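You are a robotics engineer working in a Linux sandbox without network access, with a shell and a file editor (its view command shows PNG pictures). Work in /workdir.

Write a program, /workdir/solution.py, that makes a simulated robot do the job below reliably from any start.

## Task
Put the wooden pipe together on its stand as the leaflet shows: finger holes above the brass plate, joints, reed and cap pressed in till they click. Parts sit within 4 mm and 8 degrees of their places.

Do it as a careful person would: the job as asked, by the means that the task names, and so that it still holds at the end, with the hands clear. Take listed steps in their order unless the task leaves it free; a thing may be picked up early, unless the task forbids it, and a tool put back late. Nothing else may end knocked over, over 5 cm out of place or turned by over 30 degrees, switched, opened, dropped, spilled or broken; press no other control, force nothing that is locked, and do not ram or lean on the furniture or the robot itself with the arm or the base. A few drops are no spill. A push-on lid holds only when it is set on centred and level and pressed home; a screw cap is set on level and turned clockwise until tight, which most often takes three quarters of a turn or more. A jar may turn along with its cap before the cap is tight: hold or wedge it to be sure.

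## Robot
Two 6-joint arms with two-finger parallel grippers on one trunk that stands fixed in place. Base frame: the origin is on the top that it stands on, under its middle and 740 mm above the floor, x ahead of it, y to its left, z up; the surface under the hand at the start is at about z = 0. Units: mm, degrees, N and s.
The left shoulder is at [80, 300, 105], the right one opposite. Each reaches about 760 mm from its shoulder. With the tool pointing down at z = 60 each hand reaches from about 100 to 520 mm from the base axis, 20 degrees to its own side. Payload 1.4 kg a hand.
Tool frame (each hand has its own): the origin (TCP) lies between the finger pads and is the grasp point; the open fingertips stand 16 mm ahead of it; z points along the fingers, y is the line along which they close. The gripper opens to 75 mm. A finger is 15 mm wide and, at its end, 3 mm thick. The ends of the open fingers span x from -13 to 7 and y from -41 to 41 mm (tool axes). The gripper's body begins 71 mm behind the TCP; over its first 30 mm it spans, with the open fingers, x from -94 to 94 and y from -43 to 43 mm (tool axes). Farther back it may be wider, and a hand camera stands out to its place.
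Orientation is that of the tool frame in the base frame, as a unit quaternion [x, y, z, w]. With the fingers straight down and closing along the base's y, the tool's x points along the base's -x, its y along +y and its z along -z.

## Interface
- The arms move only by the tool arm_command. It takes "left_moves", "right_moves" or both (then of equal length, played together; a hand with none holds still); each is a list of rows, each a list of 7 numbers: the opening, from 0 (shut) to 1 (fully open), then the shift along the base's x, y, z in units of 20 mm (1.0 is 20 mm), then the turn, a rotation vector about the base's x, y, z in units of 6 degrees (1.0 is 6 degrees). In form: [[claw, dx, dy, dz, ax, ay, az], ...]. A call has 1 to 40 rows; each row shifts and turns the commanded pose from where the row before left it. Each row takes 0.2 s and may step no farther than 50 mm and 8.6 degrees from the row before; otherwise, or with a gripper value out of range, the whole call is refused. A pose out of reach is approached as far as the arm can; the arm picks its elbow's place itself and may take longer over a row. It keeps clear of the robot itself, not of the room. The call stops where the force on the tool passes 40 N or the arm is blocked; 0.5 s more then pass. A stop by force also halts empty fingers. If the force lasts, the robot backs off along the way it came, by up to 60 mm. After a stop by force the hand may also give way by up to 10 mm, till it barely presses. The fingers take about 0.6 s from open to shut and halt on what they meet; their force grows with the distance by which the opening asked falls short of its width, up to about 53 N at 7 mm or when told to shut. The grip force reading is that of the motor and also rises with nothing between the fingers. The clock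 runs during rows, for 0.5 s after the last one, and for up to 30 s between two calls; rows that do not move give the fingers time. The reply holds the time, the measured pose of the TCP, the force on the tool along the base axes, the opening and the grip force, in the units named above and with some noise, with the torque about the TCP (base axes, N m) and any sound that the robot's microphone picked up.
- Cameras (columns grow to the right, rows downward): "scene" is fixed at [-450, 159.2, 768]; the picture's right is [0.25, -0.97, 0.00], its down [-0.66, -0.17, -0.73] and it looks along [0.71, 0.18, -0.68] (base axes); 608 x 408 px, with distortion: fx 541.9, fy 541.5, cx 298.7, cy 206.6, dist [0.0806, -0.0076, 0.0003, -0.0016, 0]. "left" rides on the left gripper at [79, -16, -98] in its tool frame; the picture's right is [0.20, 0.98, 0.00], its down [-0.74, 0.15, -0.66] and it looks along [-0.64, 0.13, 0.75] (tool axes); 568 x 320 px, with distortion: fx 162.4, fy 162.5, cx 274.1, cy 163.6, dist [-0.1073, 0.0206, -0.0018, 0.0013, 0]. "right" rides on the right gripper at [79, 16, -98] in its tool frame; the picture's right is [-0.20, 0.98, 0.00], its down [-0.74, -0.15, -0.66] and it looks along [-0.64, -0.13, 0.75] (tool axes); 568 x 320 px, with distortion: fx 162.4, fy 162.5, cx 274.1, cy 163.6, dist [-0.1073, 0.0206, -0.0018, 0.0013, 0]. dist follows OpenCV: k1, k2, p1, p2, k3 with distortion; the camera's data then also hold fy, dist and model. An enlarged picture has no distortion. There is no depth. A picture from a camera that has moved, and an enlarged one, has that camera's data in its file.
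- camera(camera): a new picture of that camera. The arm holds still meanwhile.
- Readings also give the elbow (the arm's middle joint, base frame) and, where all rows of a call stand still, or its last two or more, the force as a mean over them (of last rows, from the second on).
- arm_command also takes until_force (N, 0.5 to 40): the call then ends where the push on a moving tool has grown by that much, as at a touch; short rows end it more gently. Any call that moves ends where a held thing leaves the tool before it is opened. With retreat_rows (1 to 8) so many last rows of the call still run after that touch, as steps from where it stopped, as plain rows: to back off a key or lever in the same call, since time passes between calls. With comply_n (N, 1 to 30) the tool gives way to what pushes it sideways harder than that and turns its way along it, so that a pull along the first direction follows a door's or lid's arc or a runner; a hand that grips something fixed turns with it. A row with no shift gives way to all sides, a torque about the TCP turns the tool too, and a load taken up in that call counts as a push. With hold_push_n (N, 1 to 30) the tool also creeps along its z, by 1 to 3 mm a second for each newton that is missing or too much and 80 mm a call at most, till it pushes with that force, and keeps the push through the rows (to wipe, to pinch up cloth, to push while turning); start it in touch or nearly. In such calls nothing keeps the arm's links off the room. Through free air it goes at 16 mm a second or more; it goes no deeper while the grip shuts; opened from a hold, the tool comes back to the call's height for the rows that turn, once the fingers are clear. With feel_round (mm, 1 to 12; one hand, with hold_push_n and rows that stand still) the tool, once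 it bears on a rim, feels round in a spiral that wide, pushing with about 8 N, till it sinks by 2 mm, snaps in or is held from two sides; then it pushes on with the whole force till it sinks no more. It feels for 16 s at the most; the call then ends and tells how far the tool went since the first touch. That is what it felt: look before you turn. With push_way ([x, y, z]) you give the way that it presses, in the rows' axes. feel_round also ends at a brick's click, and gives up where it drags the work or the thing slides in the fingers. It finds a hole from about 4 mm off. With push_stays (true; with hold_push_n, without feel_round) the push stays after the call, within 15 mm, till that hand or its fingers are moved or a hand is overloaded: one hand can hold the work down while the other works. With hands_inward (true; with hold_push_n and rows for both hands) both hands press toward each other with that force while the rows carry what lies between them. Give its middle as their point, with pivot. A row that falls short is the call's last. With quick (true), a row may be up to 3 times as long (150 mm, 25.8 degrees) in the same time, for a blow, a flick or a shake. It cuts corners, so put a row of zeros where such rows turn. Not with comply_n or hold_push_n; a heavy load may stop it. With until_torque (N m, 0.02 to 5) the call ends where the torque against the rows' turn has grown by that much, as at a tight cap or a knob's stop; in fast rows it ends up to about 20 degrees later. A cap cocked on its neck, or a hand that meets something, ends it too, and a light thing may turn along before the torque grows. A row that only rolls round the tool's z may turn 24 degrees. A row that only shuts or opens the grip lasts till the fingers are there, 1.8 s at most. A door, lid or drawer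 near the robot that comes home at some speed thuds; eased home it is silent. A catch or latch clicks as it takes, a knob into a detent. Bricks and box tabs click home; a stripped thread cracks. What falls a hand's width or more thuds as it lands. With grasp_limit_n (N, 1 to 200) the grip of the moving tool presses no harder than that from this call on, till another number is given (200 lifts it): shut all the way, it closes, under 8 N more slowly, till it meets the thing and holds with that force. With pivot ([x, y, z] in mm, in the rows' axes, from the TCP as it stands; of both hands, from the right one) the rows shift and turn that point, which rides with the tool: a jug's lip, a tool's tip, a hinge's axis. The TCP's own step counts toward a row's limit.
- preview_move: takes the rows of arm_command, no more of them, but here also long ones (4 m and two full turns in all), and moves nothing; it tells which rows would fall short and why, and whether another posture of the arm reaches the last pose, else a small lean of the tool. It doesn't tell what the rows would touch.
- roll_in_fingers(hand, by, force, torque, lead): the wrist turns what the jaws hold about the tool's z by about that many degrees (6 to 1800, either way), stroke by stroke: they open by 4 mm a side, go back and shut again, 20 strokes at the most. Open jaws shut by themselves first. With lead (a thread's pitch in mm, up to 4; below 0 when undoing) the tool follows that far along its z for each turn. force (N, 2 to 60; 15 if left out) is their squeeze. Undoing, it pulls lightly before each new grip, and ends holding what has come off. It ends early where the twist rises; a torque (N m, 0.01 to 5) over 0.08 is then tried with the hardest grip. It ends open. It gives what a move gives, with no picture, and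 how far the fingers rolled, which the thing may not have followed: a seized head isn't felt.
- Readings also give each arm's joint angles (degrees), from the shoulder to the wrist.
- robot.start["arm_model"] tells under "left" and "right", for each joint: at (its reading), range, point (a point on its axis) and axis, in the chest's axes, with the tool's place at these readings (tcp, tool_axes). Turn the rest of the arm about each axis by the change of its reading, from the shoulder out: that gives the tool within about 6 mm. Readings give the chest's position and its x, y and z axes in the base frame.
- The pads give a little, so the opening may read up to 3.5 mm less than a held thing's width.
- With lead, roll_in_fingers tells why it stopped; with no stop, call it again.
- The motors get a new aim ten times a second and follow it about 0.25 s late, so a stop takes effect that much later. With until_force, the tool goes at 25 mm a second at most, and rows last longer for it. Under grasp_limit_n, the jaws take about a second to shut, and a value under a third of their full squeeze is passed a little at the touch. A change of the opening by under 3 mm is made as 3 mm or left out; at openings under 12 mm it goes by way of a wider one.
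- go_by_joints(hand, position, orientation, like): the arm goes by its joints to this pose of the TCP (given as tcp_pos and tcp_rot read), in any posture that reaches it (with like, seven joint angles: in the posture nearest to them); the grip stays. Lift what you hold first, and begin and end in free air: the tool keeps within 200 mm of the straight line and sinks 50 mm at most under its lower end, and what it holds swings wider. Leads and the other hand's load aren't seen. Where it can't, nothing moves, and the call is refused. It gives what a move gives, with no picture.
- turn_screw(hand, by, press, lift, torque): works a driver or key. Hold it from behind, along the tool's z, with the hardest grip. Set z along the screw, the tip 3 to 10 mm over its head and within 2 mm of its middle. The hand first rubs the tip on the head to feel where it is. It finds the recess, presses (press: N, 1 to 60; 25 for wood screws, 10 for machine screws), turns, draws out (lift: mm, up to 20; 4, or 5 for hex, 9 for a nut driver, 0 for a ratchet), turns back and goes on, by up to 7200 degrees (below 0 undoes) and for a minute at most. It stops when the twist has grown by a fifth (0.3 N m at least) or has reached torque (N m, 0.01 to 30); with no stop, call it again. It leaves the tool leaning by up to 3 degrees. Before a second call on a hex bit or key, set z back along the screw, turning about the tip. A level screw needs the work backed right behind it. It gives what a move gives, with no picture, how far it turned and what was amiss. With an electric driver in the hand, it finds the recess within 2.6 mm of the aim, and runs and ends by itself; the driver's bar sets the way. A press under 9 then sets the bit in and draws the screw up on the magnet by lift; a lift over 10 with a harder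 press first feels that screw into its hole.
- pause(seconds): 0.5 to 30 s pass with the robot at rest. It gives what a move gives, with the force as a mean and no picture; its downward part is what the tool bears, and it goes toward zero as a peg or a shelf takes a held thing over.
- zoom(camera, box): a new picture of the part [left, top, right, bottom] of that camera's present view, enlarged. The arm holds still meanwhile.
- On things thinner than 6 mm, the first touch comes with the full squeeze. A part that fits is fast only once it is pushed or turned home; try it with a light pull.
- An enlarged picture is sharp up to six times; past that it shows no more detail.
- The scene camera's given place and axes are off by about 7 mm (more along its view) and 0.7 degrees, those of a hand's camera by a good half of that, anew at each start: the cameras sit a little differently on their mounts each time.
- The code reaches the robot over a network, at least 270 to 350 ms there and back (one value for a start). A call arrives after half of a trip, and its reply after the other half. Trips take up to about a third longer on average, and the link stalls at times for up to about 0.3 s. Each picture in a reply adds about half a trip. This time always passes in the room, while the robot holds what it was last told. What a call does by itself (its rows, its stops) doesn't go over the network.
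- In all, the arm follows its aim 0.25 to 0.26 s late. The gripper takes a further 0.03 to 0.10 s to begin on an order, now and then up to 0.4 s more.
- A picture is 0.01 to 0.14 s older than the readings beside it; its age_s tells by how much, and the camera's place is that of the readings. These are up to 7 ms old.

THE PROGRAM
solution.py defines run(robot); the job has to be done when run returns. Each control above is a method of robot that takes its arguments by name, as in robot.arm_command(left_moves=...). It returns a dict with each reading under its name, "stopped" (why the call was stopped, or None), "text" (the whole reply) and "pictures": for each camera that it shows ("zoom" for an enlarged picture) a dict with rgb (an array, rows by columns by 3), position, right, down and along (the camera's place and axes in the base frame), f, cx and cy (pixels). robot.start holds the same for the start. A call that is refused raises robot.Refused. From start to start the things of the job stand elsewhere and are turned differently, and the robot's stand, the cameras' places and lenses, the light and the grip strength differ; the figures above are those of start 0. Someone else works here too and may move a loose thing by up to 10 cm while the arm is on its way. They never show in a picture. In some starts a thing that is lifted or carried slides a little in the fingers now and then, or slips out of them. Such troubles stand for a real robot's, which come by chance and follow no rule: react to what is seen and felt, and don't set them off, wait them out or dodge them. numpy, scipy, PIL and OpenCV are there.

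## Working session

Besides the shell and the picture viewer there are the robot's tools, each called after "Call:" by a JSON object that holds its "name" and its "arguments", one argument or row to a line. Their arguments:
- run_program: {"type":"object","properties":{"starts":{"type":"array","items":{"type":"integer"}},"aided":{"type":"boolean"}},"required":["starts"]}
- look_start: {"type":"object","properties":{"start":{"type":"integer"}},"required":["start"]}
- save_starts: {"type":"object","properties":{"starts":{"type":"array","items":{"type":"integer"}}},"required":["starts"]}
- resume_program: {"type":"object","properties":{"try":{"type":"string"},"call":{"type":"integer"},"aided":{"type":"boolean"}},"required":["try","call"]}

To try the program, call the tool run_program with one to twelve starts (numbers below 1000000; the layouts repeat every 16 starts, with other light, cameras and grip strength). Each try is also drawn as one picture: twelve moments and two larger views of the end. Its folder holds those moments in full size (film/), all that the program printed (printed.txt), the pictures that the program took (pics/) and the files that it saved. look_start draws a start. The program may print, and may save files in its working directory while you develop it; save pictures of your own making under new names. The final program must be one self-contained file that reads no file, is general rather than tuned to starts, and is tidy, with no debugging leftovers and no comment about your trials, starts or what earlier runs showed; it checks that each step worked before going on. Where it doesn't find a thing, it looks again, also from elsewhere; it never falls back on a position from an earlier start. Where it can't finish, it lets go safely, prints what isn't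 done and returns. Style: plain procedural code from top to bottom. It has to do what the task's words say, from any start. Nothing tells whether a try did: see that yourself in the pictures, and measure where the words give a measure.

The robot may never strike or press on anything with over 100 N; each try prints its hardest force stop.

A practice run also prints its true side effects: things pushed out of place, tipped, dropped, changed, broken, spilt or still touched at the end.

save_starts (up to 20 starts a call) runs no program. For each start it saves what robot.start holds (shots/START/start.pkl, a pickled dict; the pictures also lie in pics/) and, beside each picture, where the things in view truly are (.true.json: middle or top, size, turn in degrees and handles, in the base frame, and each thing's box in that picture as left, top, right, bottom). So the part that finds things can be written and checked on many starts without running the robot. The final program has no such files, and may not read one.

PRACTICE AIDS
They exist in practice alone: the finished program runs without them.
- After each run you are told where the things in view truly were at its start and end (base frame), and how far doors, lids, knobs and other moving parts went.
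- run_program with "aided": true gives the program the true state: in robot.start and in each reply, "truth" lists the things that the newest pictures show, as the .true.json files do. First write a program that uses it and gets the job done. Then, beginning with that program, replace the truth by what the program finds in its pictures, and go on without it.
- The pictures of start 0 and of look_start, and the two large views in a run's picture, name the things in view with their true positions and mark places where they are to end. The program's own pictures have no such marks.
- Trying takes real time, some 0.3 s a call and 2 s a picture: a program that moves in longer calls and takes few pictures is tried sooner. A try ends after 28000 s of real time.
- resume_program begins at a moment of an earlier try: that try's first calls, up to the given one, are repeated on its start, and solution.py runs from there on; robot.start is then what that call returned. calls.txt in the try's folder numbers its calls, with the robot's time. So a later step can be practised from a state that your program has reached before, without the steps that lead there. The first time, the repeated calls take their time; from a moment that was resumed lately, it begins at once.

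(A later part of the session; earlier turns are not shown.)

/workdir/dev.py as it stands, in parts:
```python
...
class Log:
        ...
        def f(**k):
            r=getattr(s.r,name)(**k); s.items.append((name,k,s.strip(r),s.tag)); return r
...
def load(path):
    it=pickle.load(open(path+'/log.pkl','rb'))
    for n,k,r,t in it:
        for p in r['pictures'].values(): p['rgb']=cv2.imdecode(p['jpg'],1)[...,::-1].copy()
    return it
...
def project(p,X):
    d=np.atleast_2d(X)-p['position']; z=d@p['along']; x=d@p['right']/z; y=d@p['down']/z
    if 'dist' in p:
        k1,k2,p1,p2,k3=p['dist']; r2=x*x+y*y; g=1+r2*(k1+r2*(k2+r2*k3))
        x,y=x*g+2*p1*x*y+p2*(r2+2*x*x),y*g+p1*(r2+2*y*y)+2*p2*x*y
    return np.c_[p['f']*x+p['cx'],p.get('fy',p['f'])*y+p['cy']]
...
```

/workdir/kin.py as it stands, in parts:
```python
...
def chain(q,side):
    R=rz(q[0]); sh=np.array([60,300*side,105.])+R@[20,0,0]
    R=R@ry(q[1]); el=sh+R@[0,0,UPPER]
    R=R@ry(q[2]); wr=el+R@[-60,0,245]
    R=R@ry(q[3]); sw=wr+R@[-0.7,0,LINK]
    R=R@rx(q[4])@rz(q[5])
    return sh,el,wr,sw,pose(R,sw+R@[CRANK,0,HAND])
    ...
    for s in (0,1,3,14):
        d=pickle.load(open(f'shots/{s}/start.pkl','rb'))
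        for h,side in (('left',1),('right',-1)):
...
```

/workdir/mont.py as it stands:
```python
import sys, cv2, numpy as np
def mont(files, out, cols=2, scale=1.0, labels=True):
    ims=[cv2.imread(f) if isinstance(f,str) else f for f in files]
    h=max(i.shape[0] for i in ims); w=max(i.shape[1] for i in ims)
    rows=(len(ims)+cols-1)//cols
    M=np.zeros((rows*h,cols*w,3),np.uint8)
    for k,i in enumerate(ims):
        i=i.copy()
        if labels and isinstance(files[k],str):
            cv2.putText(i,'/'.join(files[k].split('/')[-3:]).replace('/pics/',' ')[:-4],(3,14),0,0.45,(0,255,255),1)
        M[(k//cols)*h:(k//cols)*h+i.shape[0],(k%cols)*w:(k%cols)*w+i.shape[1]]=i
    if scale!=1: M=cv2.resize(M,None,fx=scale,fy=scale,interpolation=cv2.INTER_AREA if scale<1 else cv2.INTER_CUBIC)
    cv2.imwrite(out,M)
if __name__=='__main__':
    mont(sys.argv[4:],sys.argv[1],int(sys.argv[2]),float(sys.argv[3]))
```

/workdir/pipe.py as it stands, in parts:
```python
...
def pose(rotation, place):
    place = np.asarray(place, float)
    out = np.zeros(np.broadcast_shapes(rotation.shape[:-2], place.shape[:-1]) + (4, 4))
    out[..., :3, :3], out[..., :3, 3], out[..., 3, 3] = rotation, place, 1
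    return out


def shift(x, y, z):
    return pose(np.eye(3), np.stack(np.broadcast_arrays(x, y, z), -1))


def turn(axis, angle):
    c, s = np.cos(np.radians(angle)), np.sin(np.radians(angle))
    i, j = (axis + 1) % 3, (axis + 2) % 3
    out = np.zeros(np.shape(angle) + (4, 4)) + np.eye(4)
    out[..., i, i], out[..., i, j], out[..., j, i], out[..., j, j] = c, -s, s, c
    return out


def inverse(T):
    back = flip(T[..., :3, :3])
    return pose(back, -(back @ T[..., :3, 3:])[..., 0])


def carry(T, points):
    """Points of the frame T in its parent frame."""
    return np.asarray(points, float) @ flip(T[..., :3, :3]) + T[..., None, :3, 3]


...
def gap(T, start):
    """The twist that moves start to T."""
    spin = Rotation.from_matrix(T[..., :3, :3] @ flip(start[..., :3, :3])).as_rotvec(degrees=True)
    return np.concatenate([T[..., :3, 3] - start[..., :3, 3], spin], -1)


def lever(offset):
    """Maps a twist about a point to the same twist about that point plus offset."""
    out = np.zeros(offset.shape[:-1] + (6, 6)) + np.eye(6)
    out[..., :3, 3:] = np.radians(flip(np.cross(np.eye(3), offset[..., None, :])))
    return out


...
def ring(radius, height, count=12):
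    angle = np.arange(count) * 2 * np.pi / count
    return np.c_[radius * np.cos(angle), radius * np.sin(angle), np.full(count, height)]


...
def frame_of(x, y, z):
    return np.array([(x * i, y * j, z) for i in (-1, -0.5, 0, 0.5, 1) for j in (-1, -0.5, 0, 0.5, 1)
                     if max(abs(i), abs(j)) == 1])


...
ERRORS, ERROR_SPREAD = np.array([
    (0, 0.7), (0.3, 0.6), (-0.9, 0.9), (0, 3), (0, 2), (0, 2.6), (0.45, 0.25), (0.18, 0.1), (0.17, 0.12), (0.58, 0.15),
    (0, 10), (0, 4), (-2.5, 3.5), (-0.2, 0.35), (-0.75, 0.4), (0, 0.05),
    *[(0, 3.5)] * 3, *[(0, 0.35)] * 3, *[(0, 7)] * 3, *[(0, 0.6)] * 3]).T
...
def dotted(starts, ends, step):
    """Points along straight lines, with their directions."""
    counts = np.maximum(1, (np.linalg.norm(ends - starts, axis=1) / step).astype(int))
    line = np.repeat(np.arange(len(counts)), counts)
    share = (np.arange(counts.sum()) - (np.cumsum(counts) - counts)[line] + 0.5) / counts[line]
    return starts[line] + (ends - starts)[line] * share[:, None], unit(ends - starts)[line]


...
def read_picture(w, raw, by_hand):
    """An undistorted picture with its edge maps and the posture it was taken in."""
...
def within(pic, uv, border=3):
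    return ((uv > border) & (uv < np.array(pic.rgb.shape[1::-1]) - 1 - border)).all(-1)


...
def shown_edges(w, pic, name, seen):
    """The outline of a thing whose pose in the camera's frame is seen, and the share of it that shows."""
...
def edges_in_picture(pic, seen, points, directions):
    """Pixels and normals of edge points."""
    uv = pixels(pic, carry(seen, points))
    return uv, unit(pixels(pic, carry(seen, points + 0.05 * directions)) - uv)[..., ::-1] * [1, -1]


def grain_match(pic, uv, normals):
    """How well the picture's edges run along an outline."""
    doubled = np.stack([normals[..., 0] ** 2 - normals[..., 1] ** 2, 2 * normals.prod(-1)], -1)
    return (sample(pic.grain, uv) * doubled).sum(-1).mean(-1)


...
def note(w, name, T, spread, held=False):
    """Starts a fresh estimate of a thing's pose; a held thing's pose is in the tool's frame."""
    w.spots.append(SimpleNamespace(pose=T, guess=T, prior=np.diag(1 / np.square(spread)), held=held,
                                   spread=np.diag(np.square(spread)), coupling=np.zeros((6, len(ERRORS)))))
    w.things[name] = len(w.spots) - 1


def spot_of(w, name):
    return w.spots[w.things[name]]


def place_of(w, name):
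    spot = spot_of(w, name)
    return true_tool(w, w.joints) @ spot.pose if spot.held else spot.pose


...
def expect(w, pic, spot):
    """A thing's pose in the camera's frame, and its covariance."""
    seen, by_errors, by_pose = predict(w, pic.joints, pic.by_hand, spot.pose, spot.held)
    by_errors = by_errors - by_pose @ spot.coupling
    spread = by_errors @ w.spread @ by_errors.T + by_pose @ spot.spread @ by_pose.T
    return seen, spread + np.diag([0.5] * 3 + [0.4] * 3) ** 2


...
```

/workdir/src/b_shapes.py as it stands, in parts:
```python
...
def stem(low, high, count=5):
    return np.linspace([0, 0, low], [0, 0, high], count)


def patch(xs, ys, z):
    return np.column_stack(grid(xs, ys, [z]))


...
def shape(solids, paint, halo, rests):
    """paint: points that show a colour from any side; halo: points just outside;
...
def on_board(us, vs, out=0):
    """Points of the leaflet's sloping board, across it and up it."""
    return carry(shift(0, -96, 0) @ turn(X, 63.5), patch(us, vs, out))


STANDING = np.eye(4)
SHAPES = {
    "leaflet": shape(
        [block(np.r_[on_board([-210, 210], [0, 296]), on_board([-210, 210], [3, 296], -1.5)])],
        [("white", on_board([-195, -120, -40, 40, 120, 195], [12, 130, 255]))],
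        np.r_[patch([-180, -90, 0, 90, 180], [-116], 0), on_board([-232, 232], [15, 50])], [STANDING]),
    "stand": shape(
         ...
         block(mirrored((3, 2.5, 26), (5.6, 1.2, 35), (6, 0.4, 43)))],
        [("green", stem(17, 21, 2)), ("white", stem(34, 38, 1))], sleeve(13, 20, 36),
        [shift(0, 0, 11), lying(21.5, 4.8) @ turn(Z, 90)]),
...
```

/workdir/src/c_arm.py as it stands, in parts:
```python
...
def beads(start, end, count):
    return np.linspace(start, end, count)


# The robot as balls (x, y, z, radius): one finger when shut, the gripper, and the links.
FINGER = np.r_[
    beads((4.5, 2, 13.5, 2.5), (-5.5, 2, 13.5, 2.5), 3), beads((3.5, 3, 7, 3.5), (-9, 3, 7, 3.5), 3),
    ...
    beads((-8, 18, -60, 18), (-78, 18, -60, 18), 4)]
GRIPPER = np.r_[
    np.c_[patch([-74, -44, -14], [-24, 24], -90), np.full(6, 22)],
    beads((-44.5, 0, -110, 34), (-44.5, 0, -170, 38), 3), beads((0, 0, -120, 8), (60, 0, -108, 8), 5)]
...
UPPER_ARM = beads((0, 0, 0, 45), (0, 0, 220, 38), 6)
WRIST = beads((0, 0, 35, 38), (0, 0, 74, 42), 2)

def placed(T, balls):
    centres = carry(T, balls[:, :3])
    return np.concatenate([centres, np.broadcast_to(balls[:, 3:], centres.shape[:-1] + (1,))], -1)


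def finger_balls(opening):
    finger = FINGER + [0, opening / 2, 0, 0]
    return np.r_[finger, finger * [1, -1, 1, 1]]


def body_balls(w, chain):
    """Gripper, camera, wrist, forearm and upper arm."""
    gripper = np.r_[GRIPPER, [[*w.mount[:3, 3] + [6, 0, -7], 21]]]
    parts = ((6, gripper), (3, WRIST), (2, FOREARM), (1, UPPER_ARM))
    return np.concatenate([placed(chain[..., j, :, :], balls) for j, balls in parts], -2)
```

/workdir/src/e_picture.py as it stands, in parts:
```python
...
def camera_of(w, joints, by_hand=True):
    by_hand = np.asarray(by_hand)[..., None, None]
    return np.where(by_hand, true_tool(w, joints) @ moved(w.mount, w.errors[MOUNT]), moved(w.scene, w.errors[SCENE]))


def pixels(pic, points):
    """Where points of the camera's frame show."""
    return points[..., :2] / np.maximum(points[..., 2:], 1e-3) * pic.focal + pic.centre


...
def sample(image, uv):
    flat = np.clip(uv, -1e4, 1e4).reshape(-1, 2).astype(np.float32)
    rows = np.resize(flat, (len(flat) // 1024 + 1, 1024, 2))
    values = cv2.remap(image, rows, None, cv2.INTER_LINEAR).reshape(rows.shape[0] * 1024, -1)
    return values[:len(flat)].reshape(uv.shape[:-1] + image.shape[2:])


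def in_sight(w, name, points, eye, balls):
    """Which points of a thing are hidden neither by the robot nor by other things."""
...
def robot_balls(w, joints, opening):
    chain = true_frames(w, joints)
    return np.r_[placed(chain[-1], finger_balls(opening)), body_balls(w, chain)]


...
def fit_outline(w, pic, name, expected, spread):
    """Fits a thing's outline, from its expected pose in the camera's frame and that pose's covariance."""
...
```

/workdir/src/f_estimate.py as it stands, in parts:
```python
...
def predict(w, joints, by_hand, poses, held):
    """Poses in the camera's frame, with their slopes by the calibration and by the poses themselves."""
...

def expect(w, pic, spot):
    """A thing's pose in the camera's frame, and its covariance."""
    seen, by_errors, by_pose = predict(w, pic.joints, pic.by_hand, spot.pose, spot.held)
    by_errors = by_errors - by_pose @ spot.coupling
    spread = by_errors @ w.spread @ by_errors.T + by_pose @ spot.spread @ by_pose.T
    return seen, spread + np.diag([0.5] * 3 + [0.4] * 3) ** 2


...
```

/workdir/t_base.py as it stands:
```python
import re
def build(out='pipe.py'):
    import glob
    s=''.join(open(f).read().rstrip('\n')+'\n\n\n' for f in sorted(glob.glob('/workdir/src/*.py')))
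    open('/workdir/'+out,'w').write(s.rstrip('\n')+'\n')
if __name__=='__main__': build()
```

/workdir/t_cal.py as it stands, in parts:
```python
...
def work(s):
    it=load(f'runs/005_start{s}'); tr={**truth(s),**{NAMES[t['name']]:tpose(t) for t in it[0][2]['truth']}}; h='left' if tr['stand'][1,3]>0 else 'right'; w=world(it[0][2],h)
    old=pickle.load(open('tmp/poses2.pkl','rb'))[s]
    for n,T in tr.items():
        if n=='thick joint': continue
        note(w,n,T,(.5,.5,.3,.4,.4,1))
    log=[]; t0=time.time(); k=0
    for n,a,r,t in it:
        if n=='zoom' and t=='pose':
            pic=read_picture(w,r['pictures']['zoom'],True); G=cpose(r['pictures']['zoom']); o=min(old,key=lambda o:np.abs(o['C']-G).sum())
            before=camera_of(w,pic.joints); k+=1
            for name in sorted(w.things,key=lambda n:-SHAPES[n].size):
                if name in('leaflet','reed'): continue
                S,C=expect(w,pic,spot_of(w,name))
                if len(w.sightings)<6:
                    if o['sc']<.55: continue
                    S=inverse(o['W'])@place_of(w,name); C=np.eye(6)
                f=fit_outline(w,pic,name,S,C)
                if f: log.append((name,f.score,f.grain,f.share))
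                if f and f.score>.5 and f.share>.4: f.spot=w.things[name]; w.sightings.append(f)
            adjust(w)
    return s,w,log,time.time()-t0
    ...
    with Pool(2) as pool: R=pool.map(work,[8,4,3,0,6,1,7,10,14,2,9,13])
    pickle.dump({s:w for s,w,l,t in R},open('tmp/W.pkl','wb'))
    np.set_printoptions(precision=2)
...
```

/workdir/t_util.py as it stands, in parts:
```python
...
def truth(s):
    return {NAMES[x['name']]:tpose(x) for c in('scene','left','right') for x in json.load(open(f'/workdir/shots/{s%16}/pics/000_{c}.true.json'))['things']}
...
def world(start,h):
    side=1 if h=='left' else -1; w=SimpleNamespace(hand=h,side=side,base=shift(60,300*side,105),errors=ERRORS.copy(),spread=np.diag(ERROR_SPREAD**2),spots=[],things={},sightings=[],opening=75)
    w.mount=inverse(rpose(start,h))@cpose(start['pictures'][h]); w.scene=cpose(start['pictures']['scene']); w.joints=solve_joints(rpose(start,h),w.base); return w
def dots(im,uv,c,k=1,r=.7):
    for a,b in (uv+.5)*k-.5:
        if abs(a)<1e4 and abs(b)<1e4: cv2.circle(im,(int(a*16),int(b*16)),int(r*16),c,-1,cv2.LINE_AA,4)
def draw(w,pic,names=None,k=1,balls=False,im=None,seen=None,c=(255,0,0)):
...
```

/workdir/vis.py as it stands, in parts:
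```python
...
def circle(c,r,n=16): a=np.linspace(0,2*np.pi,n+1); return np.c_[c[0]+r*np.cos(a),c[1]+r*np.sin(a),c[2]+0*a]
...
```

View /workdir/tmp/m.png

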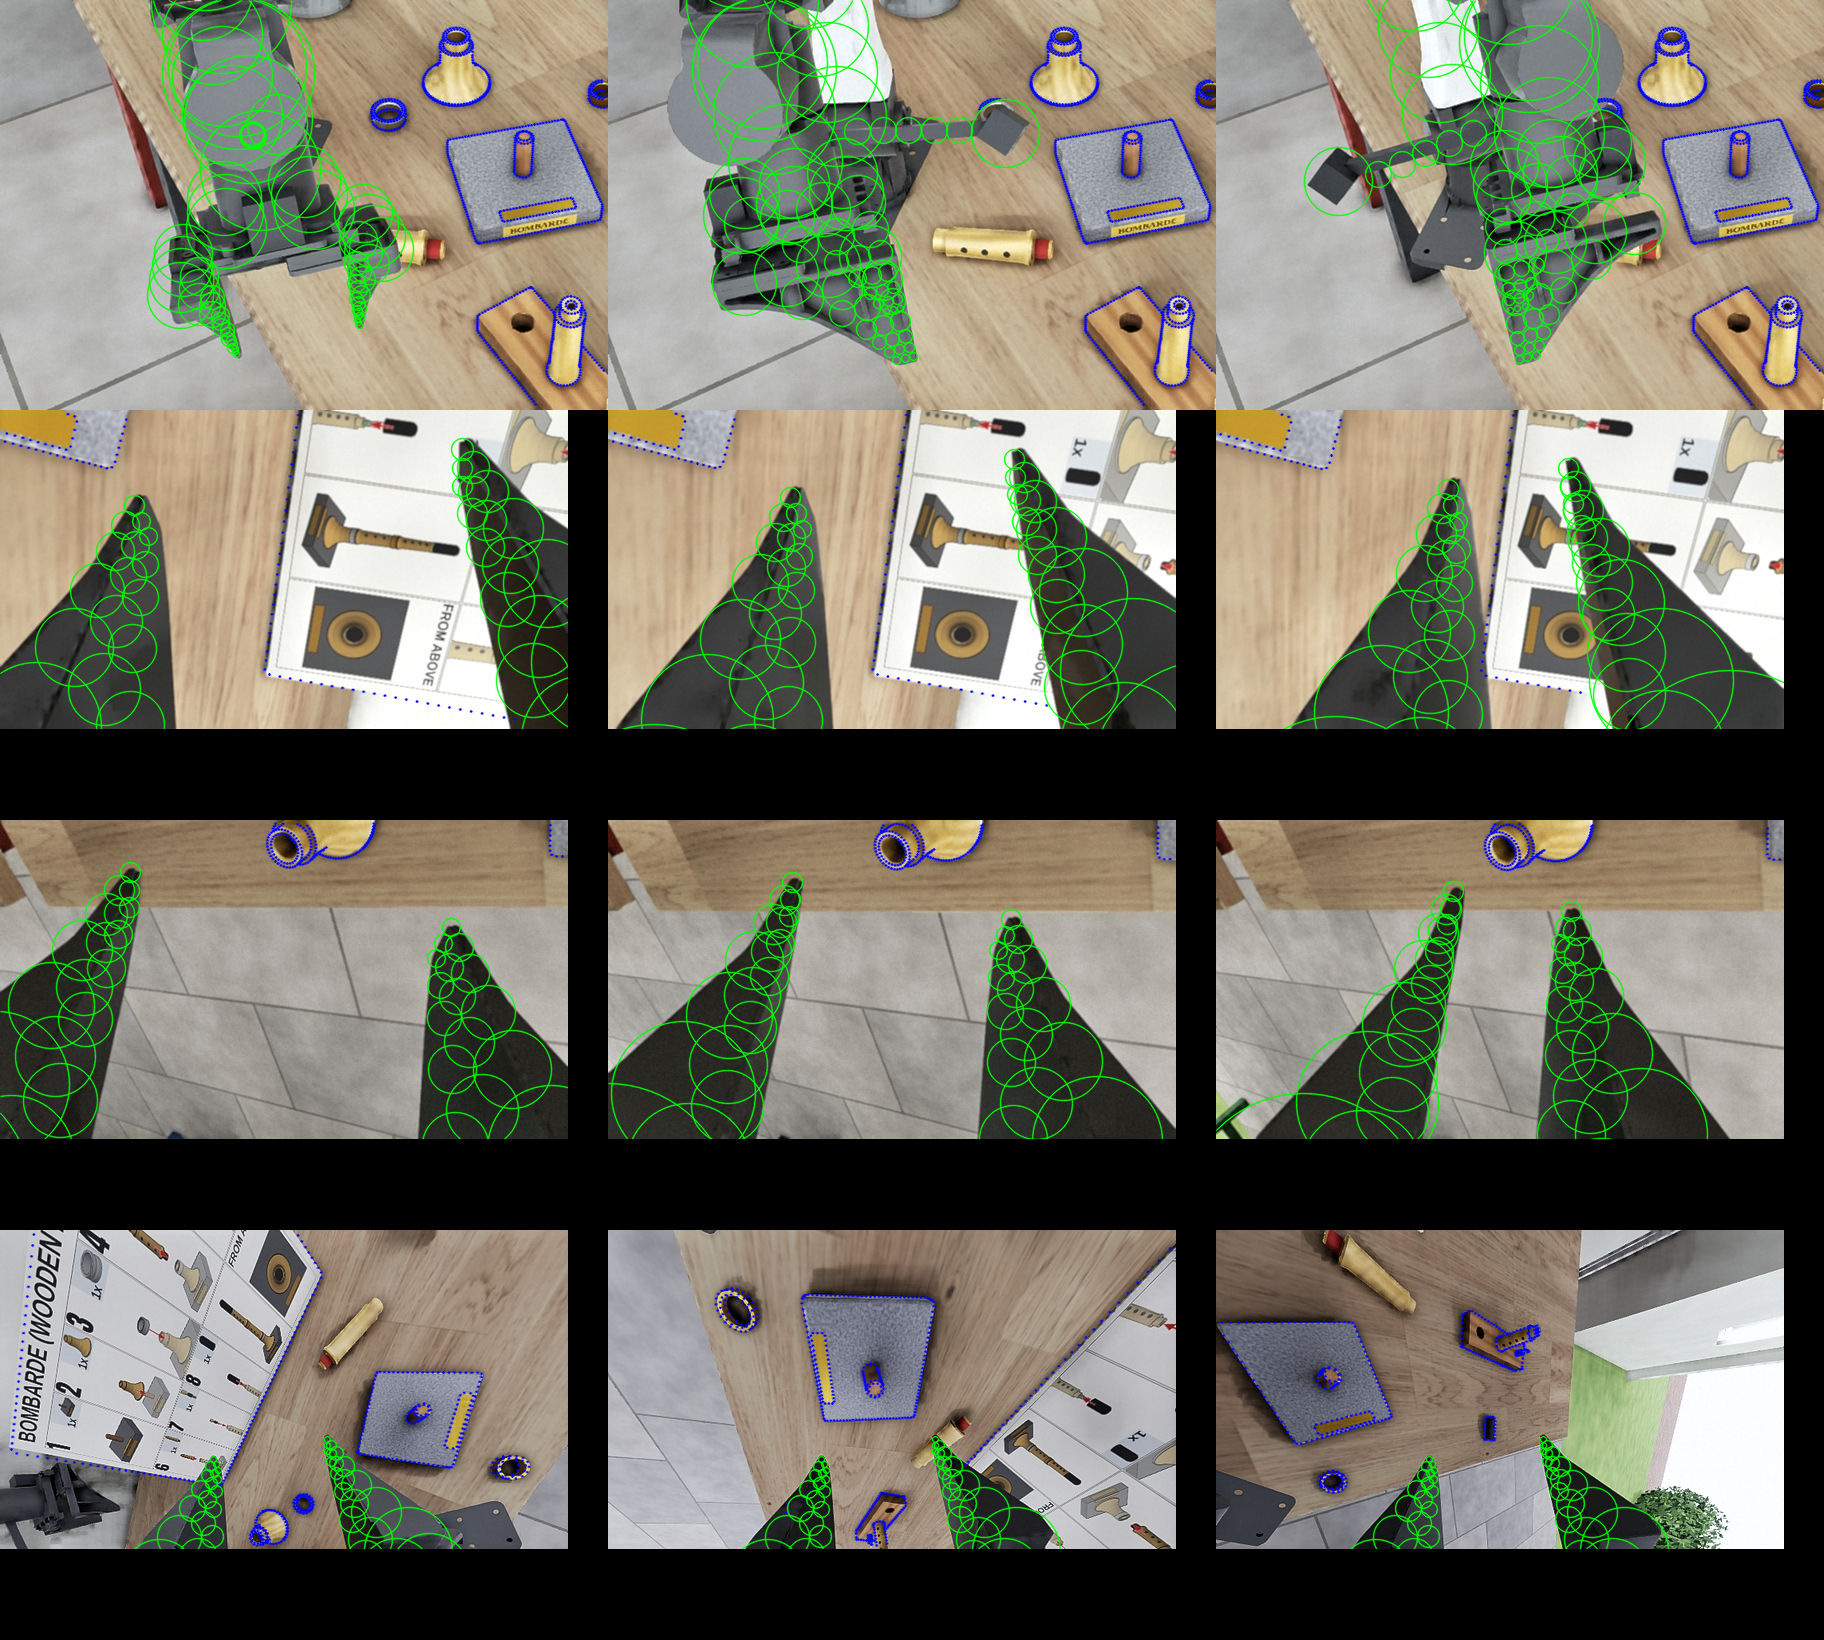

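```bash
cd /workdir; cat > t_v2.py <<'E'
from t_util import *
from dev import project
from scipy.optimize import minimize
W=pickle.load(open('tmp/W.pkl','rb')); pics=[]
for s in (8,13,3,6,7,10,0,14):
    w=W[s]; it=load(f'runs/005_start{s}'); z=[r['pictures']['zoom'] for n,k,r,t in it if n=='zoom' and t=='pose']
    for p in z[::2]:
        pic=read_picture(w,p,True); S=expect(w,pic,spot_of(w,'leaflet'))[0]
        if shown_edges(w,pic,'leaflet',S)[2]>.3: pics.append((pic,S))
print(len(pics))
def score(v):
    c=carry(shift(0,v[0],0)@turn(X,v[1]),[(-v[3],0,0),(v[3],0,0),(v[3],v[2],0),(-v[3],v[2],0)]); pts,d=dotted(c,np.roll(c,-1,0),8); t=0
    for pic,S in pics:
        uv,n=edges_in_picture(pic,S,pts,d); k=within(pic,uv)
        if k.any(): t+=grain_match(pic,uv[k],n[k])*k.sum()
    return -t
best=min(((score([-96,a,l,210]),a,l) for a in np.arange(58,70,1.) for l in range(285,310,3))); print(best)
print(minimize(score,[-96,best[1],best[2],210],method='Nelder-Mead',options=dict(maxfev=150,initial_simplex=np.array([-96,best[1],best[2],210])+np.r_[np.zeros((1,4)),np.eye(4)])).x)
ims=[]
for s in (0,2,5,12,14,8):
    p=pickle.load(open(f'shots/{s}/start.pkl','rb'))['pictures']['scene']; im=p['rgb'][...,::-1].copy()
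    for z in range(0,800,100): dots(im,project(p,ring(25,z,24)),(0,255,0)); 
    for y in (300,-300):
        dots(im,project(p,ring(40,0,24)+[60,y,0]),(0,255,255)); dots(im,project(p,ring(40,100,24)+[60,y,0]),(0,255,255)); dots(im,project(p,frame_of(36,100,10)+[60,y,0]),(0,0,255),r=1.5)
    ims.append(im)
mont(ims,'tmp/m.png',3,1)
E
OMP_NUM_THREADS=1 python3 t_v2.py
```

```text
137
(np.float64(-7943.545578389331), np.float64(60.0), 300)
[-94.5  60.2 298.9 211.4]
```

View /workdir/tmp/m.png

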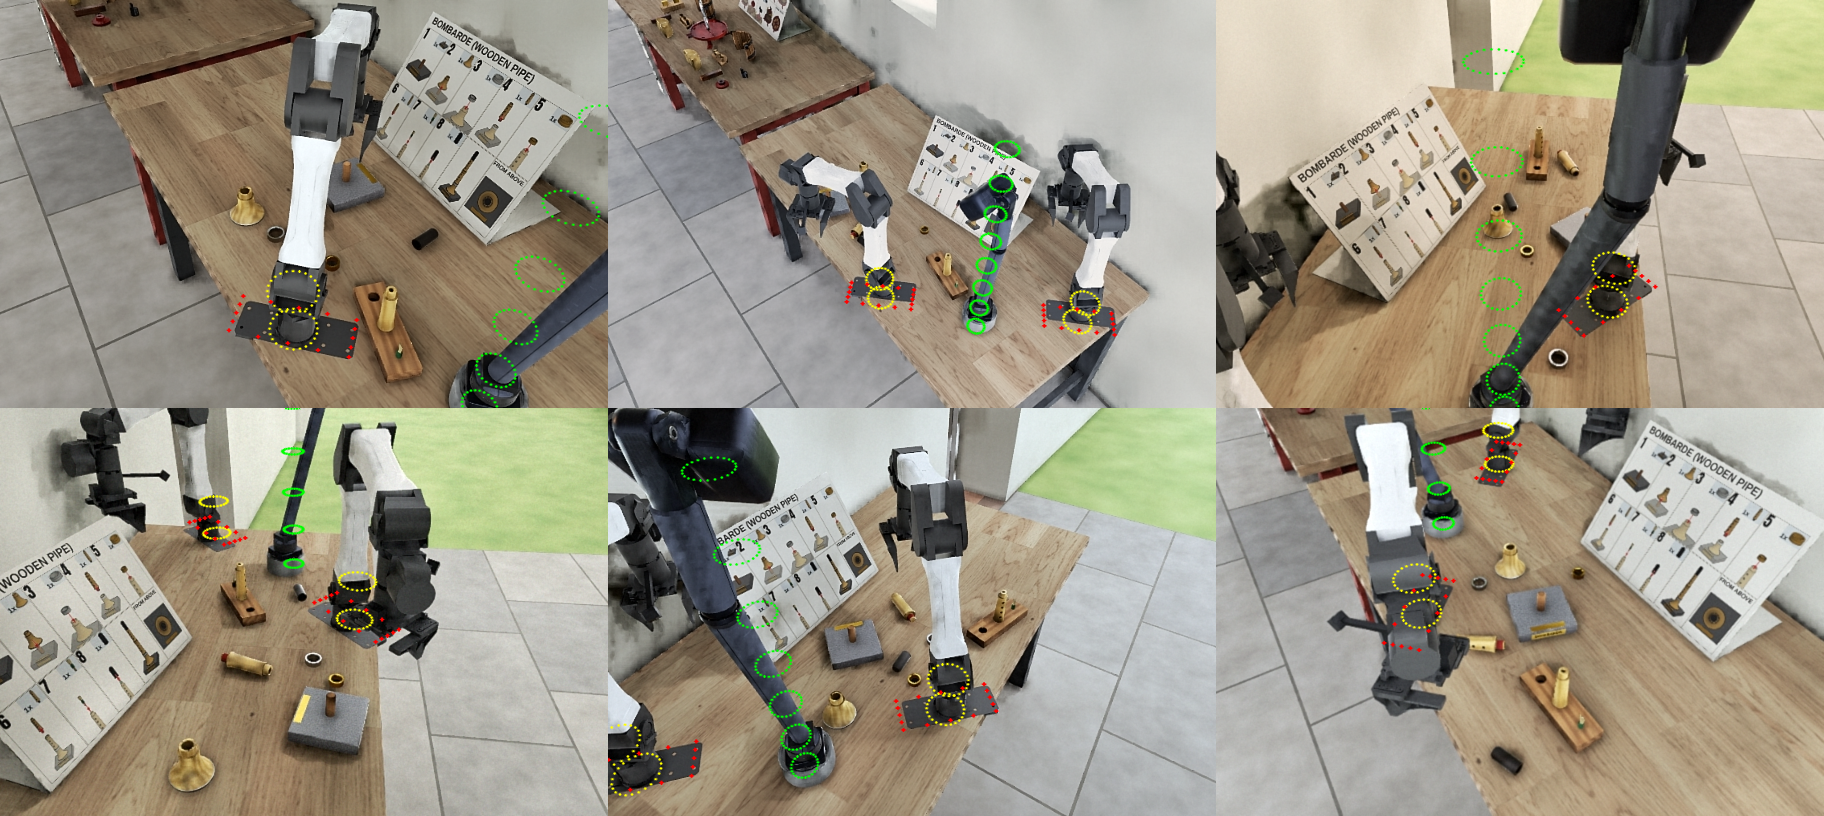

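```bash
cd /workdir; python3 - <<'E'
s=open('src/b_shapes.py').read()
s=s.replace("shift(0, -96, 0) @ turn(X, 63.5)","shift(0, -94.5, 0) @ turn(X, 60)").replace("on_board([-210, 210], [0, 296]), on_board([-210, 210], [3, 296], -1.5)","on_board([-211, 211], [0, 299]), on_board([-211, 211], [3, 299], -1.5)")
open('src/b_shapes.py','w').write(s)
s=open('src/c_arm.py').read()
s=s.replace("WRIST = beads((0, 0, 35, 38), (0, 0, 74, 42), 2)","WRIST = np.array([(0, 0, 35, 38), (0, 0, 74, 42), (-35, 0, 74, 40)])").replace("patch([-74, -44, -14], [-24, 24], -90)","patch([-80, -46, -12], [-24, 24], -90)")
a=s.index("FINGER = "); b=s.index("GRIPPER = ")
s=s[:a]+'''FINGER = np.concatenate([beads((7 - r, r, z, r), (x + r, r, z, r), count) for x, z, r, count in (
    (-9, 13.5, 2.5, 3), (-12, 8, 3, 3), (-17, 1, 4, 3), (-23, -8, 5.5, 3), (-33, -19, 7.5, 3),
    (-46, -32, 10.5, 3), (-66, -45, 14, 3), (-96, -62, 18, 4))])
'''+s[b:]
open('src/c_arm.py','w').write(s)
s=open('src/e_picture.py').read()
s=s.replace("return np.r_[placed(chain[-1], finger_balls(opening)), body_balls(w, chain)]","return np.r_[placed(chain[-1], finger_balls(opening)), body_balls(w, chain)] + [0, 0, 0, 1.5]")
open('src/e_picture.py','w').write(s)
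E
cat > src/g_find.py <<'E'
# ---------------------------------------------------------------- finding things

def shades(pic):
    """Brightness, redness and yellowness of each pixel, as logarithms and against the table's."""
    logs = np.log(cv2.GaussianBlur(pic.rgb.astype(np.float32), (0, 0), 1.0) + 12)
    values = logs @ np.array([[1 / 3, 1 / 3, 1 / 3], [1, -1, 0], [0, 1, -1]], np.float32).T
    few = values[::4, ::4].reshape(-1, 3)
    wood = few[(np.abs(few[:, 1] - 0.2) < 0.12) & (np.abs(few[:, 2] - 0.24) < 0.16)]
    return values - (np.median(wood, 0) if len(wood) > 200 else [np.median(few[:, 0]), 0.2, 0.24])
E
python3 t_base.py; cat > t_col.py <<'E'
from t_util import *
from multiprocessing import Pool
W=pickle.load(open('tmp/W.pkl','rb'))
def undist(p,k=1):
    K=np.array([[p['f'],0,p['cx']],[0,p['fy'],p['cy']],[0,0,1]]); N=np.array([[p['f'],0,p['cx']],[0,p['f'],p['cy']],[0,0,1]])
    return {**p,'rgb':cv2.undistort(p['rgb'],K,p['dist'],None,N)}
def work(s):
    w=W[s]; w.opening=75; it=load(f'runs/005_start{s}'); z=[r['pictures']['zoom'] for n,k,r,t in it if n=='zoom' and t=='pose']; out=[]; rng=np.random.default_rng(0)
    T=truth(s).get('thick joint')
    if T is not None:
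        best=None
        for a in (0,90,180,270):
            c=carry(T,[[0,0,53.5]])[0]; note(w,'thick joint',shift(*c)@turn(Z,a)@shift(*-c)@T,(1,1,1,1,1,1)); sc=[]
            for p in z[::2]:
                pic=read_picture(w,p,True); f=fit_outline(w,pic,'thick joint',*expect(w,pic,spot_of(w,'thick joint')))
                if f: sc.append(f.score)
            if sc and(best is None or np.mean(sc)>best[0]): best=(np.mean(sc),w.things['thick joint'])
        if best: w.things['thick joint']=best[1]
        else: del w.things['thick joint']
    for p in z:
        pic=read_picture(w,p,True); V=shades(pic); C=camera_of(w,pic.joints); B=robot_balls(w,pic.joints,75); B=B[np.linalg.norm(B[:,:3]-C[:3,3],axis=1)>B[:,3]+15]
        for n in w.things:
            for c,pts in SHAPES[n].paint+[('halo',SHAPES[n].halo)]:
                pw=carry(place_of(w,n),pts); uv=pixels(pic,carry(inverse(C),pw)); k=within(pic,uv)&in_sight(w,n,pw,C[:3,3],B)
                if c=='halo':
                    if n not in('stand','cap','wide ferrule'): continue
                    c='table'
                if k.any(): out+=[(c,n,v) for v in sample(V,uv[k])]
    return s,w,out
if __name__=='__main__':
    with Pool(2) as pool: R=pool.map(work,list(W))
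    pickle.dump({s:w for s,w,o in R},open('tmp/W.pkl','wb'))
    O=sum([o for s,w,o in R],[]); pickle.dump(O,open('tmp/col.pkl','wb')); np.set_printoptions(precision=2)
    ims=[]
    for c,n in sorted(set(o[:2] for o in O)):
        v=np.array([o[2] for o in O if o[:2]==(c,n)]); print(c,n,len(v),*np.percentile(v,[5,25,50,75,95],axis=0).T)
E
OMP_NUM_THREADS=1 python3 t_col.py
```

```text
black cap 1114 [-1.62 -1.37 -1.15 -0.88 -0.44] [-0.17 -0.12 -0.10 -0.07 -0.03] [-0.25 -0.20 -0.17 -0.12 -0.07]
boxwood bell 2146 [-0.54 -0.13  0.09  0.25  0.41] [-0.07 -0.03  0.01  0.05  0.09] [ 0.06  0.18  0.26  0.32  0.41]
boxwood slim joint 1380 [-0.83 -0.58 -0.43 -0.28  0.01] [ 0.02  0.08  0.11  0.13  0.16] [ 0.25  0.34  0.39  0.44  0.50]
boxwood thick joint 1776 [-0.54  0.03  0.17  0.28  0.44] [-0.07 -0.04 -0.02  0.02  0.09] [-0.00  0.13  0.20  0.25  0.33]
brass narrow ferrule 2745 [-1.28 -0.78 -0.46 -0.18  0.17] [-0.07  0.03  0.09  0.15  0.32] [ 0.20  0.38  0.50  0.63  0.87]
brass stand 1558 [-0.78 -0.46 -0.29 -0.04  0.38] [-0.10  0.03  0.10  0.14  0.18] [ 0.15  0.52  0.76  0.89  1.03]
cherry rack 2179 [-0.28 -0.14 -0.04  0.04  0.12] [ 0.05  0.09  0.12  0.14  0.17] [ 0.06  0.12  0.15  0.17  0.20]
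green reed 264 [-1.82 -1.47 -1.23 -0.98 -0.43] [-0.71 -0.39 -0.13  0.01  0.15] [ 0.04  0.16  0.25  0.30  0.37]
red thick joint 243 [-1.22 -0.79 -0.55 -0.18  0.09] [-0.00  0.10  0.46  0.92  1.04] [-0.14 -0.05  0.06  0.20  0.34]
steel wide ferrule 3026 [-0.82 -0.42 -0.09  0.14  0.38] [-0.17 -0.14 -0.11 -0.07  0.01] [-0.22 -0.17 -0.13 -0.08  0.02]
stone stand 6229 [-0.14 -0.03  0.03  0.10  0.26] [-0.19 -0.17 -0.16 -0.15 -0.12] [-0.27 -0.26 -0.25 -0.24 -0.21]
table cap 3155 [-1.58 -0.94 -0.44 -0.09  0.07] [-0.12 -0.04  0.00  0.02  0.06] [-0.20 -0.06 -0.01  0.01  0.05]
table stand 7751 [-0.55 -0.23 -0.08  0.01  0.15] [-0.05 -0.01  0.01  0.03  0.05] [-0.05 -0.01  0.01  0.02  0.05]
table wide ferrule 2250 [-0.49 -0.24 -0.10  0.06  0.24] [-0.10 -0.04 -0.00  0.03  0.05] [-0.11 -0.02 -0.00  0.01  0.03]
white leaflet 4022 [-0.31  0.19  0.28  0.36  0.47] [-0.17 -0.15 -0.14 -0.13 -0.11] [-0.20 -0.19 -0.18 -0.17 -0.15]
white reed 134 [-0.36 -0.09  0.06  0.22  0.34] [-0.09 -0.06 -0.04 -0.01  0.04] [-0.01  0.03  0.06  0.11  0.16]
```

```bash
cd /workdir; python3 - <<'E'
s=open('src/b_shapes.py').read()
s=s.replace('("white", stem(34, 38, 1))','("cane", stem(34, 38, 1))')
s=s.replace('''STANDING = np.eye(4)''','''# Mean and spread of brightness, redness and yellowness, against the table's.
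COLOURS = {
    "table": ((-0.1, 0, 0), (0.3, 0.04, 0.045)), "white": ((0.28, -0.14, -0.18), (0.25, 0.05, 0.06)),
    "stone": ((0, -0.16, -0.25), (0.25, 0.05, 0.06)), "brass": ((-0.4, 0.09, 0.62), (0.55, 0.13, 0.27)),
    "cherry": ((-0.05, 0.12, 0.15), (0.25, 0.05, 0.06)), "boxwood": ((-0.05, 0.02, 0.29), (0.45, 0.08, 0.13)),
    "steel": ((-0.2, -0.11, -0.13), (0.55, 0.06, 0.08)), "red": ((-0.6, 0.8, 0.1), (0.5, 0.3, 0.2)),
    "green": ((-1.1, -0.45, 0.22), (0.5, 0.25, 0.15)), "cane": ((0.15, -0.05, 0.05), (0.3, 0.05, 0.07)),
    "black": ((-1.2, -0.1, -0.17), (0.45, 0.07, 0.1))}
STANDING = np.eye(4)''')
open('src/b_shapes.py','w').write(s)
E
cat >> src/g_find.py <<'E'


def colour_maps(pic):
    """For each colour, the chance that a pixel has it rather than the table's or another."""
    if pic.colours is None:
        values = shades(pic)
        odds = {name: (1 + np.square((values - np.float32(mean)) / np.float32(spread)).sum(2) / 10) ** -6.5
                / np.float32(np.prod(spread)) for name, (mean, spread) in COLOURS.items()}
        pic.colours = {name: odds[name] / (odds[name] + odds["table"] + 4) for name in odds}
    return pic.colours


def free_pixels(w, pic, name):
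    """A mask without the robot and without the other things that are known."""
    to_camera = inverse(camera_of(w, pic.joints, pic.by_hand))
    mask = np.ones(pic.rgb.shape[:2], np.float32)
    for ball in placed(to_camera, robot_balls(w, pic.joints, pic.opening)):
        if ball[2] > ball[3] + 15:
            cv2.circle(mask, pixels(pic, ball[:3]).astype(int).tolist(), int(ball[3] * pic.focal / ball[2]), 0, -1)
    for other in w.things:
        corners = carry(to_camera @ place_of(w, other), SHAPES[other].corners)
        if other != name and not (other == "rack" and name in RACKED) and corners[:, 2].min() > 5:
            cv2.fillConvexPoly(mask, cv2.convexHull(pixels(pic, corners).astype(np.int32)), 0)
    return mask


def colour_match(pic, name, seen, mask):
    form, maps = SHAPES[name], colour_maps(pic)

    def mean(colour, points):
        return sample(maps[colour] * mask, pixels(pic, carry(seen, points))).mean(-1)

    match = mean(*form.paint[0]) - 0.8 * mean(form.paint[0][0], form.halo)
    for colour, points in form.paint[1:]:
        match = match * (0.6 + 0.4 * mean(colour, points))
    return match


def proposals(w, pic, name, rest, centre, radius, mask):
    """The few poses within radius of centre at which the colours fit best."""
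    form, to_camera = SHAPES[name], inverse(camera_of(w, pic.joints, pic.by_hand))
    colour, points = form.paint[0]
    anchor = carry(rest, points[len(points) // 2:])[0]
    step, far = max(2.5, form.size / 12), radius + form.size
    places = patch(*(np.arange(c - far, c + far, step) for c in centre[:2]), anchor[2])
    places = places[sample(colour_maps(pic)[colour] * mask, pixels(pic, carry(to_camera, places))) > 0.5]
    round_about = rest[2, 2] > 0.9 and len(form.solids) == 1 and "profile" in form.solids[0]
    yaws = np.arange(0, 360, 60 if round_about else 6 if form.size > 200 else 15)
    poses = pose(np.eye(3), places)[:, None] @ turn(Z, yaws) @ shift(*-anchor) @ rest
    poses = poses.reshape(-1, 4, 4)
    middles = carry(poses, [form.middle])[:, 0]
    keep = np.linalg.norm(middles[:, :2] - centre[:2], axis=1) < radius
    keep &= within(pic, pixels(pic, carry(to_camera, middles)), 8)
    poses, middles = poses[keep], middles[keep]
    match = np.concatenate([colour_match(pic, name, to_camera @ part, mask)
                            for part in np.array_split(poses, len(poses) // 20000 + 1)])
    best = []
    while len(match) and match.max() > 0.2 and len(best) < 4:
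        k = match.argmax()
        best.append(poses[k])
        alike = round_about | ((poses[:, :3, :3] * poses[k, :3, :3]).sum((1, 2)) > 2.7)
        match[alike & (np.linalg.norm(middles - middles[k], axis=1) < form.size / 2)] = 0
    return best


def seek(w, pic, name, centre, radius, rests):
    """The best fit of a thing that rests within radius of centre, with its merit; or None."""
    mask, camera, form = free_pixels(w, pic, name), camera_of(w, pic.joints, pic.by_hand), SHAPES[name]
    spread = np.diag(np.square([3 + form.size / 20] * 2 + [0.5, 0.5, 0.5, 8 if form.size > 25 else 15]))
    fits = []
    for rest in rests:
        for T in proposals(w, pic, name, rest, centre, radius, mask):
            about_origin = lever(T[:3, 3] - carry(T, [form.middle])[0])
            spot = SimpleNamespace(pose=T, held=False, spread=about_origin @ spread @ about_origin.T)
            seen, covariance = expect(w, pic, spot, alone=True)
            fit = fit_outline(w, pic, name, seen, covariance)
            if fit and fit.share > 0.6:
                fit.colour = colour_match(pic, name, fit.seen, mask)
                fit.merit = fit.score + fit.grain + 0.7 * fit.colour
                middle = carry(camera @ fit.seen, [form.middle])[0]
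                yaw = gap(camera @ fit.seen, T)[5]
                fit.pose = shift(*middle[:2], 0) @ turn(Z, yaw) @ shift(*-carry(T, [form.middle])[0, :2], 0) @ T
                fits.append(fit)
    return max(fits, key=lambda fit: fit.merit, default=None)
E
python3 - <<'E'
s=open('/workdir/src/f_estimate.py').read()
s=s.replace('''def expect(w, pic, spot):
    """A thing's pose in the camera's frame, and its covariance."""
    seen, by_errors, by_pose = predict(w, pic.joints, pic.by_hand, spot.pose, spot.held)
    by_errors = by_errors - by_pose @ spot.coupling
''','''def expect(w, pic, spot, alone=False):
    """A thing's pose in the camera's frame, and its covariance; alone: it was picked from this very picture."""
    seen, by_errors, by_pose = predict(w, pic.joints, pic.by_hand, spot.pose, spot.held)
    if alone:
        ray = seen[:3, 3] / np.linalg.norm(seen[:3, 3])
        by_errors[:3] = np.outer(ray, ray) @ by_errors[:3] + np.outer(seen[:3, 3], np.radians(by_errors[3:5]).sum(0))
    else:
        by_errors = by_errors - by_pose @ spot.coupling
''')
open('/workdir/src/f_estimate.py','w').write(s)
s=open('/workdir/src/b_shapes.py').read()
s=s.rstrip('\n')+'\nRACKED = ("slim joint", "reed")\n'
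open('/workdir/src/b_shapes.py','w').write(s)
E
python3 t_base.py; cat > t_det.py <<'E'
from t_util import *
from multiprocessing import Pool
import time,copy
W=pickle.load(open('tmp/W.pkl','rb')); RAW=sys.argv[1]=='raw'
def work(s):
    w0=W[s]; it=load(f'runs/005_start{s}'); z=[r['pictures']['zoom'] for n,k,r,t in it if n=='zoom' and t=='pose']; out=[]
    for i,p in list(enumerate(z))[::3]:
        pic=read_picture(w0,p,True); w=copy.copy(w0)
        if RAW: w.errors=ERRORS.copy(); w.spread=np.diag(ERROR_SPREAD**2); w.things={}
        for n in w0.things:
            if RAW and n in RACKED or n=='leaflet': continue
            S=expect(w0,pic,spot_of(w0,n))[0]; share=shown_edges(w0,pic,n,S)[2]; m=SHAPES[n].middle; t0=time.time()
            f=seek(w,pic,n,*((place_of(w,'rack')[:3,3],70) if n in RACKED else (w.base[:3,3],680)),SHAPES[n].rests[:1]); t0=time.time()-t0
            d=np.linalg.norm(carry(S,[m])); 
            if f:
                e=np.linalg.norm(pixels(pic,carry(f.seen,[m]))-pixels(pic,carry(S,[m])))*d/pic.focal; ax=2 if n in('cap','thick joint') else 0
                ang=np.degrees(np.arccos(np.clip(f.seen[:3,ax]@S[:3,ax],-1,1))) if n in('cap','thick joint','stand','rack','reed') else 0
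                if n in('rack','reed'): ang=min(ang,180-ang)
                out.append((s,i,n,share,d,e,ang,f.score,f.grain,f.colour,f.count,t0))
            else: out.append((s,i,n,share,d,-1,0,0,0,0,0,t0))
    return out
if __name__=='__main__':
    with Pool(2) as pool: O=sum(pool.map(work,list(W)),[])
    pickle.dump(O,open('tmp/det.pkl','wb')); np.set_printoptions(precision=2)
    for n in SHAPES:
        v=np.array([o[3:] for o in O if o[2]==n])
        if not len(v): continue
        merit=v[:,4]+v[:,5]+.7*v[:,6]; vis=v[:,0]>.8; good=(v[:,2]>=0)&(v[:,2]<SHAPES[n].size/4); bad=(v[:,2]>=0)&~good
        print(n.ljust(15),'vis',vis.sum(),'found',(good&vis).sum(),'wrong yaw',(good&(v[:,3]>25)).sum(),'merit',np.percentile(merit[good],[5,20,50]),'false',np.sort(merit[bad])[::-1][:6],'t %.2f'%v[:,-1].mean())
E
OMP_NUM_THREADS=1 python3 t_det.py cal; OMP_NUM_THREADS=1 python3 t_det.py raw
```

```text
stand           vis 172 found 172 wrong yaw 2 merit [ 1.83  1.95  2.07] false [] t 0.26
rack            vis 45 found 44 wrong yaw 0 merit [ 1.13  1.40  1.74] false [ 1.43  1.35  1.03  0.97  0.87  0.86] t 0.05
bell            vis 62 found 62 wrong yaw 0 merit [ 1.34  1.69  1.84] false [ 0.86  0.80  0.68  0.67  0.65  0.63] t 0.09
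wide ferrule    vis 54 found 47 wrong yaw 0 merit [ 1.35  1.51  1.72] false [ 1.98  1.79  1.69  1.64  1.63  1.61] t 0.20
thick joint     vis 72 found 65 wrong yaw 13 merit [ 1.19  1.28  1.55] false [ 1.38  1.07  1.04  1.00  0.93  0.91] t 0.09
narrow ferrule  vis 49 found 45 wrong yaw 0 merit [ 1.56  1.71  1.90] false [ 2.08  1.89  1.84  1.45  1.39  1.23] t 0.06
slim joint      vis 48 found 46 wrong yaw 0 merit [ 0.98  1.19  1.35] false [ 1.16  1.14  1.10  0.85  0.83  0.83] t 0.04
reed            vis 33 found 23 wrong yaw 17 merit [ 1.11  1.23  1.41] false [ 1.55  0.80  0.68  0.64  0.56  0.34] t 0.02
cap             vis 64 found 39 wrong yaw 10 merit [ 1.24  1.55  1.69] false [ 1.56  1.48  1.31  1.27  1.25  1.22] t 0.18
stand           vis 172 found 172 wrong yaw 4 merit [ 1.61  1.91  2.07] false [ 0.65] t 0.32
rack            vis 45 found 44 wrong yaw 0 merit [ 1.07  1.53  1.76] false [ 1.46  1.40  1.39  1.39  1.35  1.35] t 0.09
bell            vis 62 found 62 wrong yaw 0 merit [ 1.46  1.69  1.85] false [ 1.09  1.07  1.07  1.05  1.05  1.05] t 0.12
wide ferrule    vis 54 found 42 wrong yaw 0 merit [ 1.34  1.59  1.72] false [ 2.04  2.02  1.80  1.64  1.56  1.52] t 0.39
thick joint     vis 72 found 58 wrong yaw 13 merit [ 1.16  1.31  1.57] false [ 1.43  1.38  1.37  1.31  1.30  1.23] t 0.14
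narrow ferrule  vis 49 found 44 wrong yaw 0 merit [ 1.65  1.68  1.91] false [ 1.98  1.72  1.61  1.50  1.49  1.41] t 0.11
cap             vis 64 found 29 wrong yaw 14 merit [ 1.36  1.50  1.69] false [ 1.84  1.75  1.73  1.70  1.68  1.61] t 0.34
```

```bash
cd /workdir; OMP_NUM_THREADS=1 python3 t_det.py cal >/dev/null; cat > t_v3.py <<'E'
from t_util import *
W=pickle.load(open('tmp/W.pkl','rb')); O=pickle.load(open('tmp/det.pkl','rb')); ims=[]; cache={}
def show(o,tag):
    s,i,n=o[:3]; w=W[s]
    if s not in cache: cache[s]=[r['pictures']['zoom'] for _,k,r,t in load(f'runs/005_start{s}') if _=='zoom' and t=='pose']
    pic=read_picture(w,cache[s][i],True); f=seek(w,pic,n,*((place_of(w,'rack')[:3,3],70) if n in RACKED else (w.base[:3,3],680)),SHAPES[n].rests[:1])
    S=expect(w,pic,spot_of(w,n))[0]; im=draw(w,pic,[n],2,c=(0,255,0))
    if f: draw(w,pic,[n],2,im=im,seen=f.seen,c=(255,0,255))
    c=(pixels(pic,carry(f.seen if f and tag!='miss' else S,[SHAPES[n].middle]))[0]*2).astype(int); im=cv2.copyMakeBorder(im,120,120,120,120,0); c=np.clip(c,0,[1135,637]); im=im[c[1]:c[1]+240,c[0]:c[0]+240].copy()
    cv2.putText(im,f'{s} {n[:6]} {tag} {o[7]:.2f} {o[8]:.2f} {o[9]:.2f}',(2,14),0,.42,(0,255,255),1); ims.append(im)
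for n in ('rack','wide ferrule','narrow ferrule','thick joint','cap','reed'):
    v=[o for o in O if o[2]==n]; mer=lambda o:-(o[7]+o[8]+.7*o[9]); lim=SHAPES[n].size/4
    for o in sorted([o for o in v if o[5]>lim],key=mer)[:4]: show(o,'false')
    a=[o for o in v if 0<=o[5]<lim and o[6]>25][::4][:2]
    for o in a: show(o,'yaw')
    for o in ([o for o in v if o[3]>.8 and o[5]<0]+[o for o in v if o[3]>.8 and o[5]>lim])[:4-len(a)]: show(o,'miss')
    while len(ims)%8: ims.append(ims[0]*0)
mont(ims,'tmp/m.png',8,1)
E
OMP_NUM_THREADS=1 python3 t_v3.py
```

```text
(no output)
```

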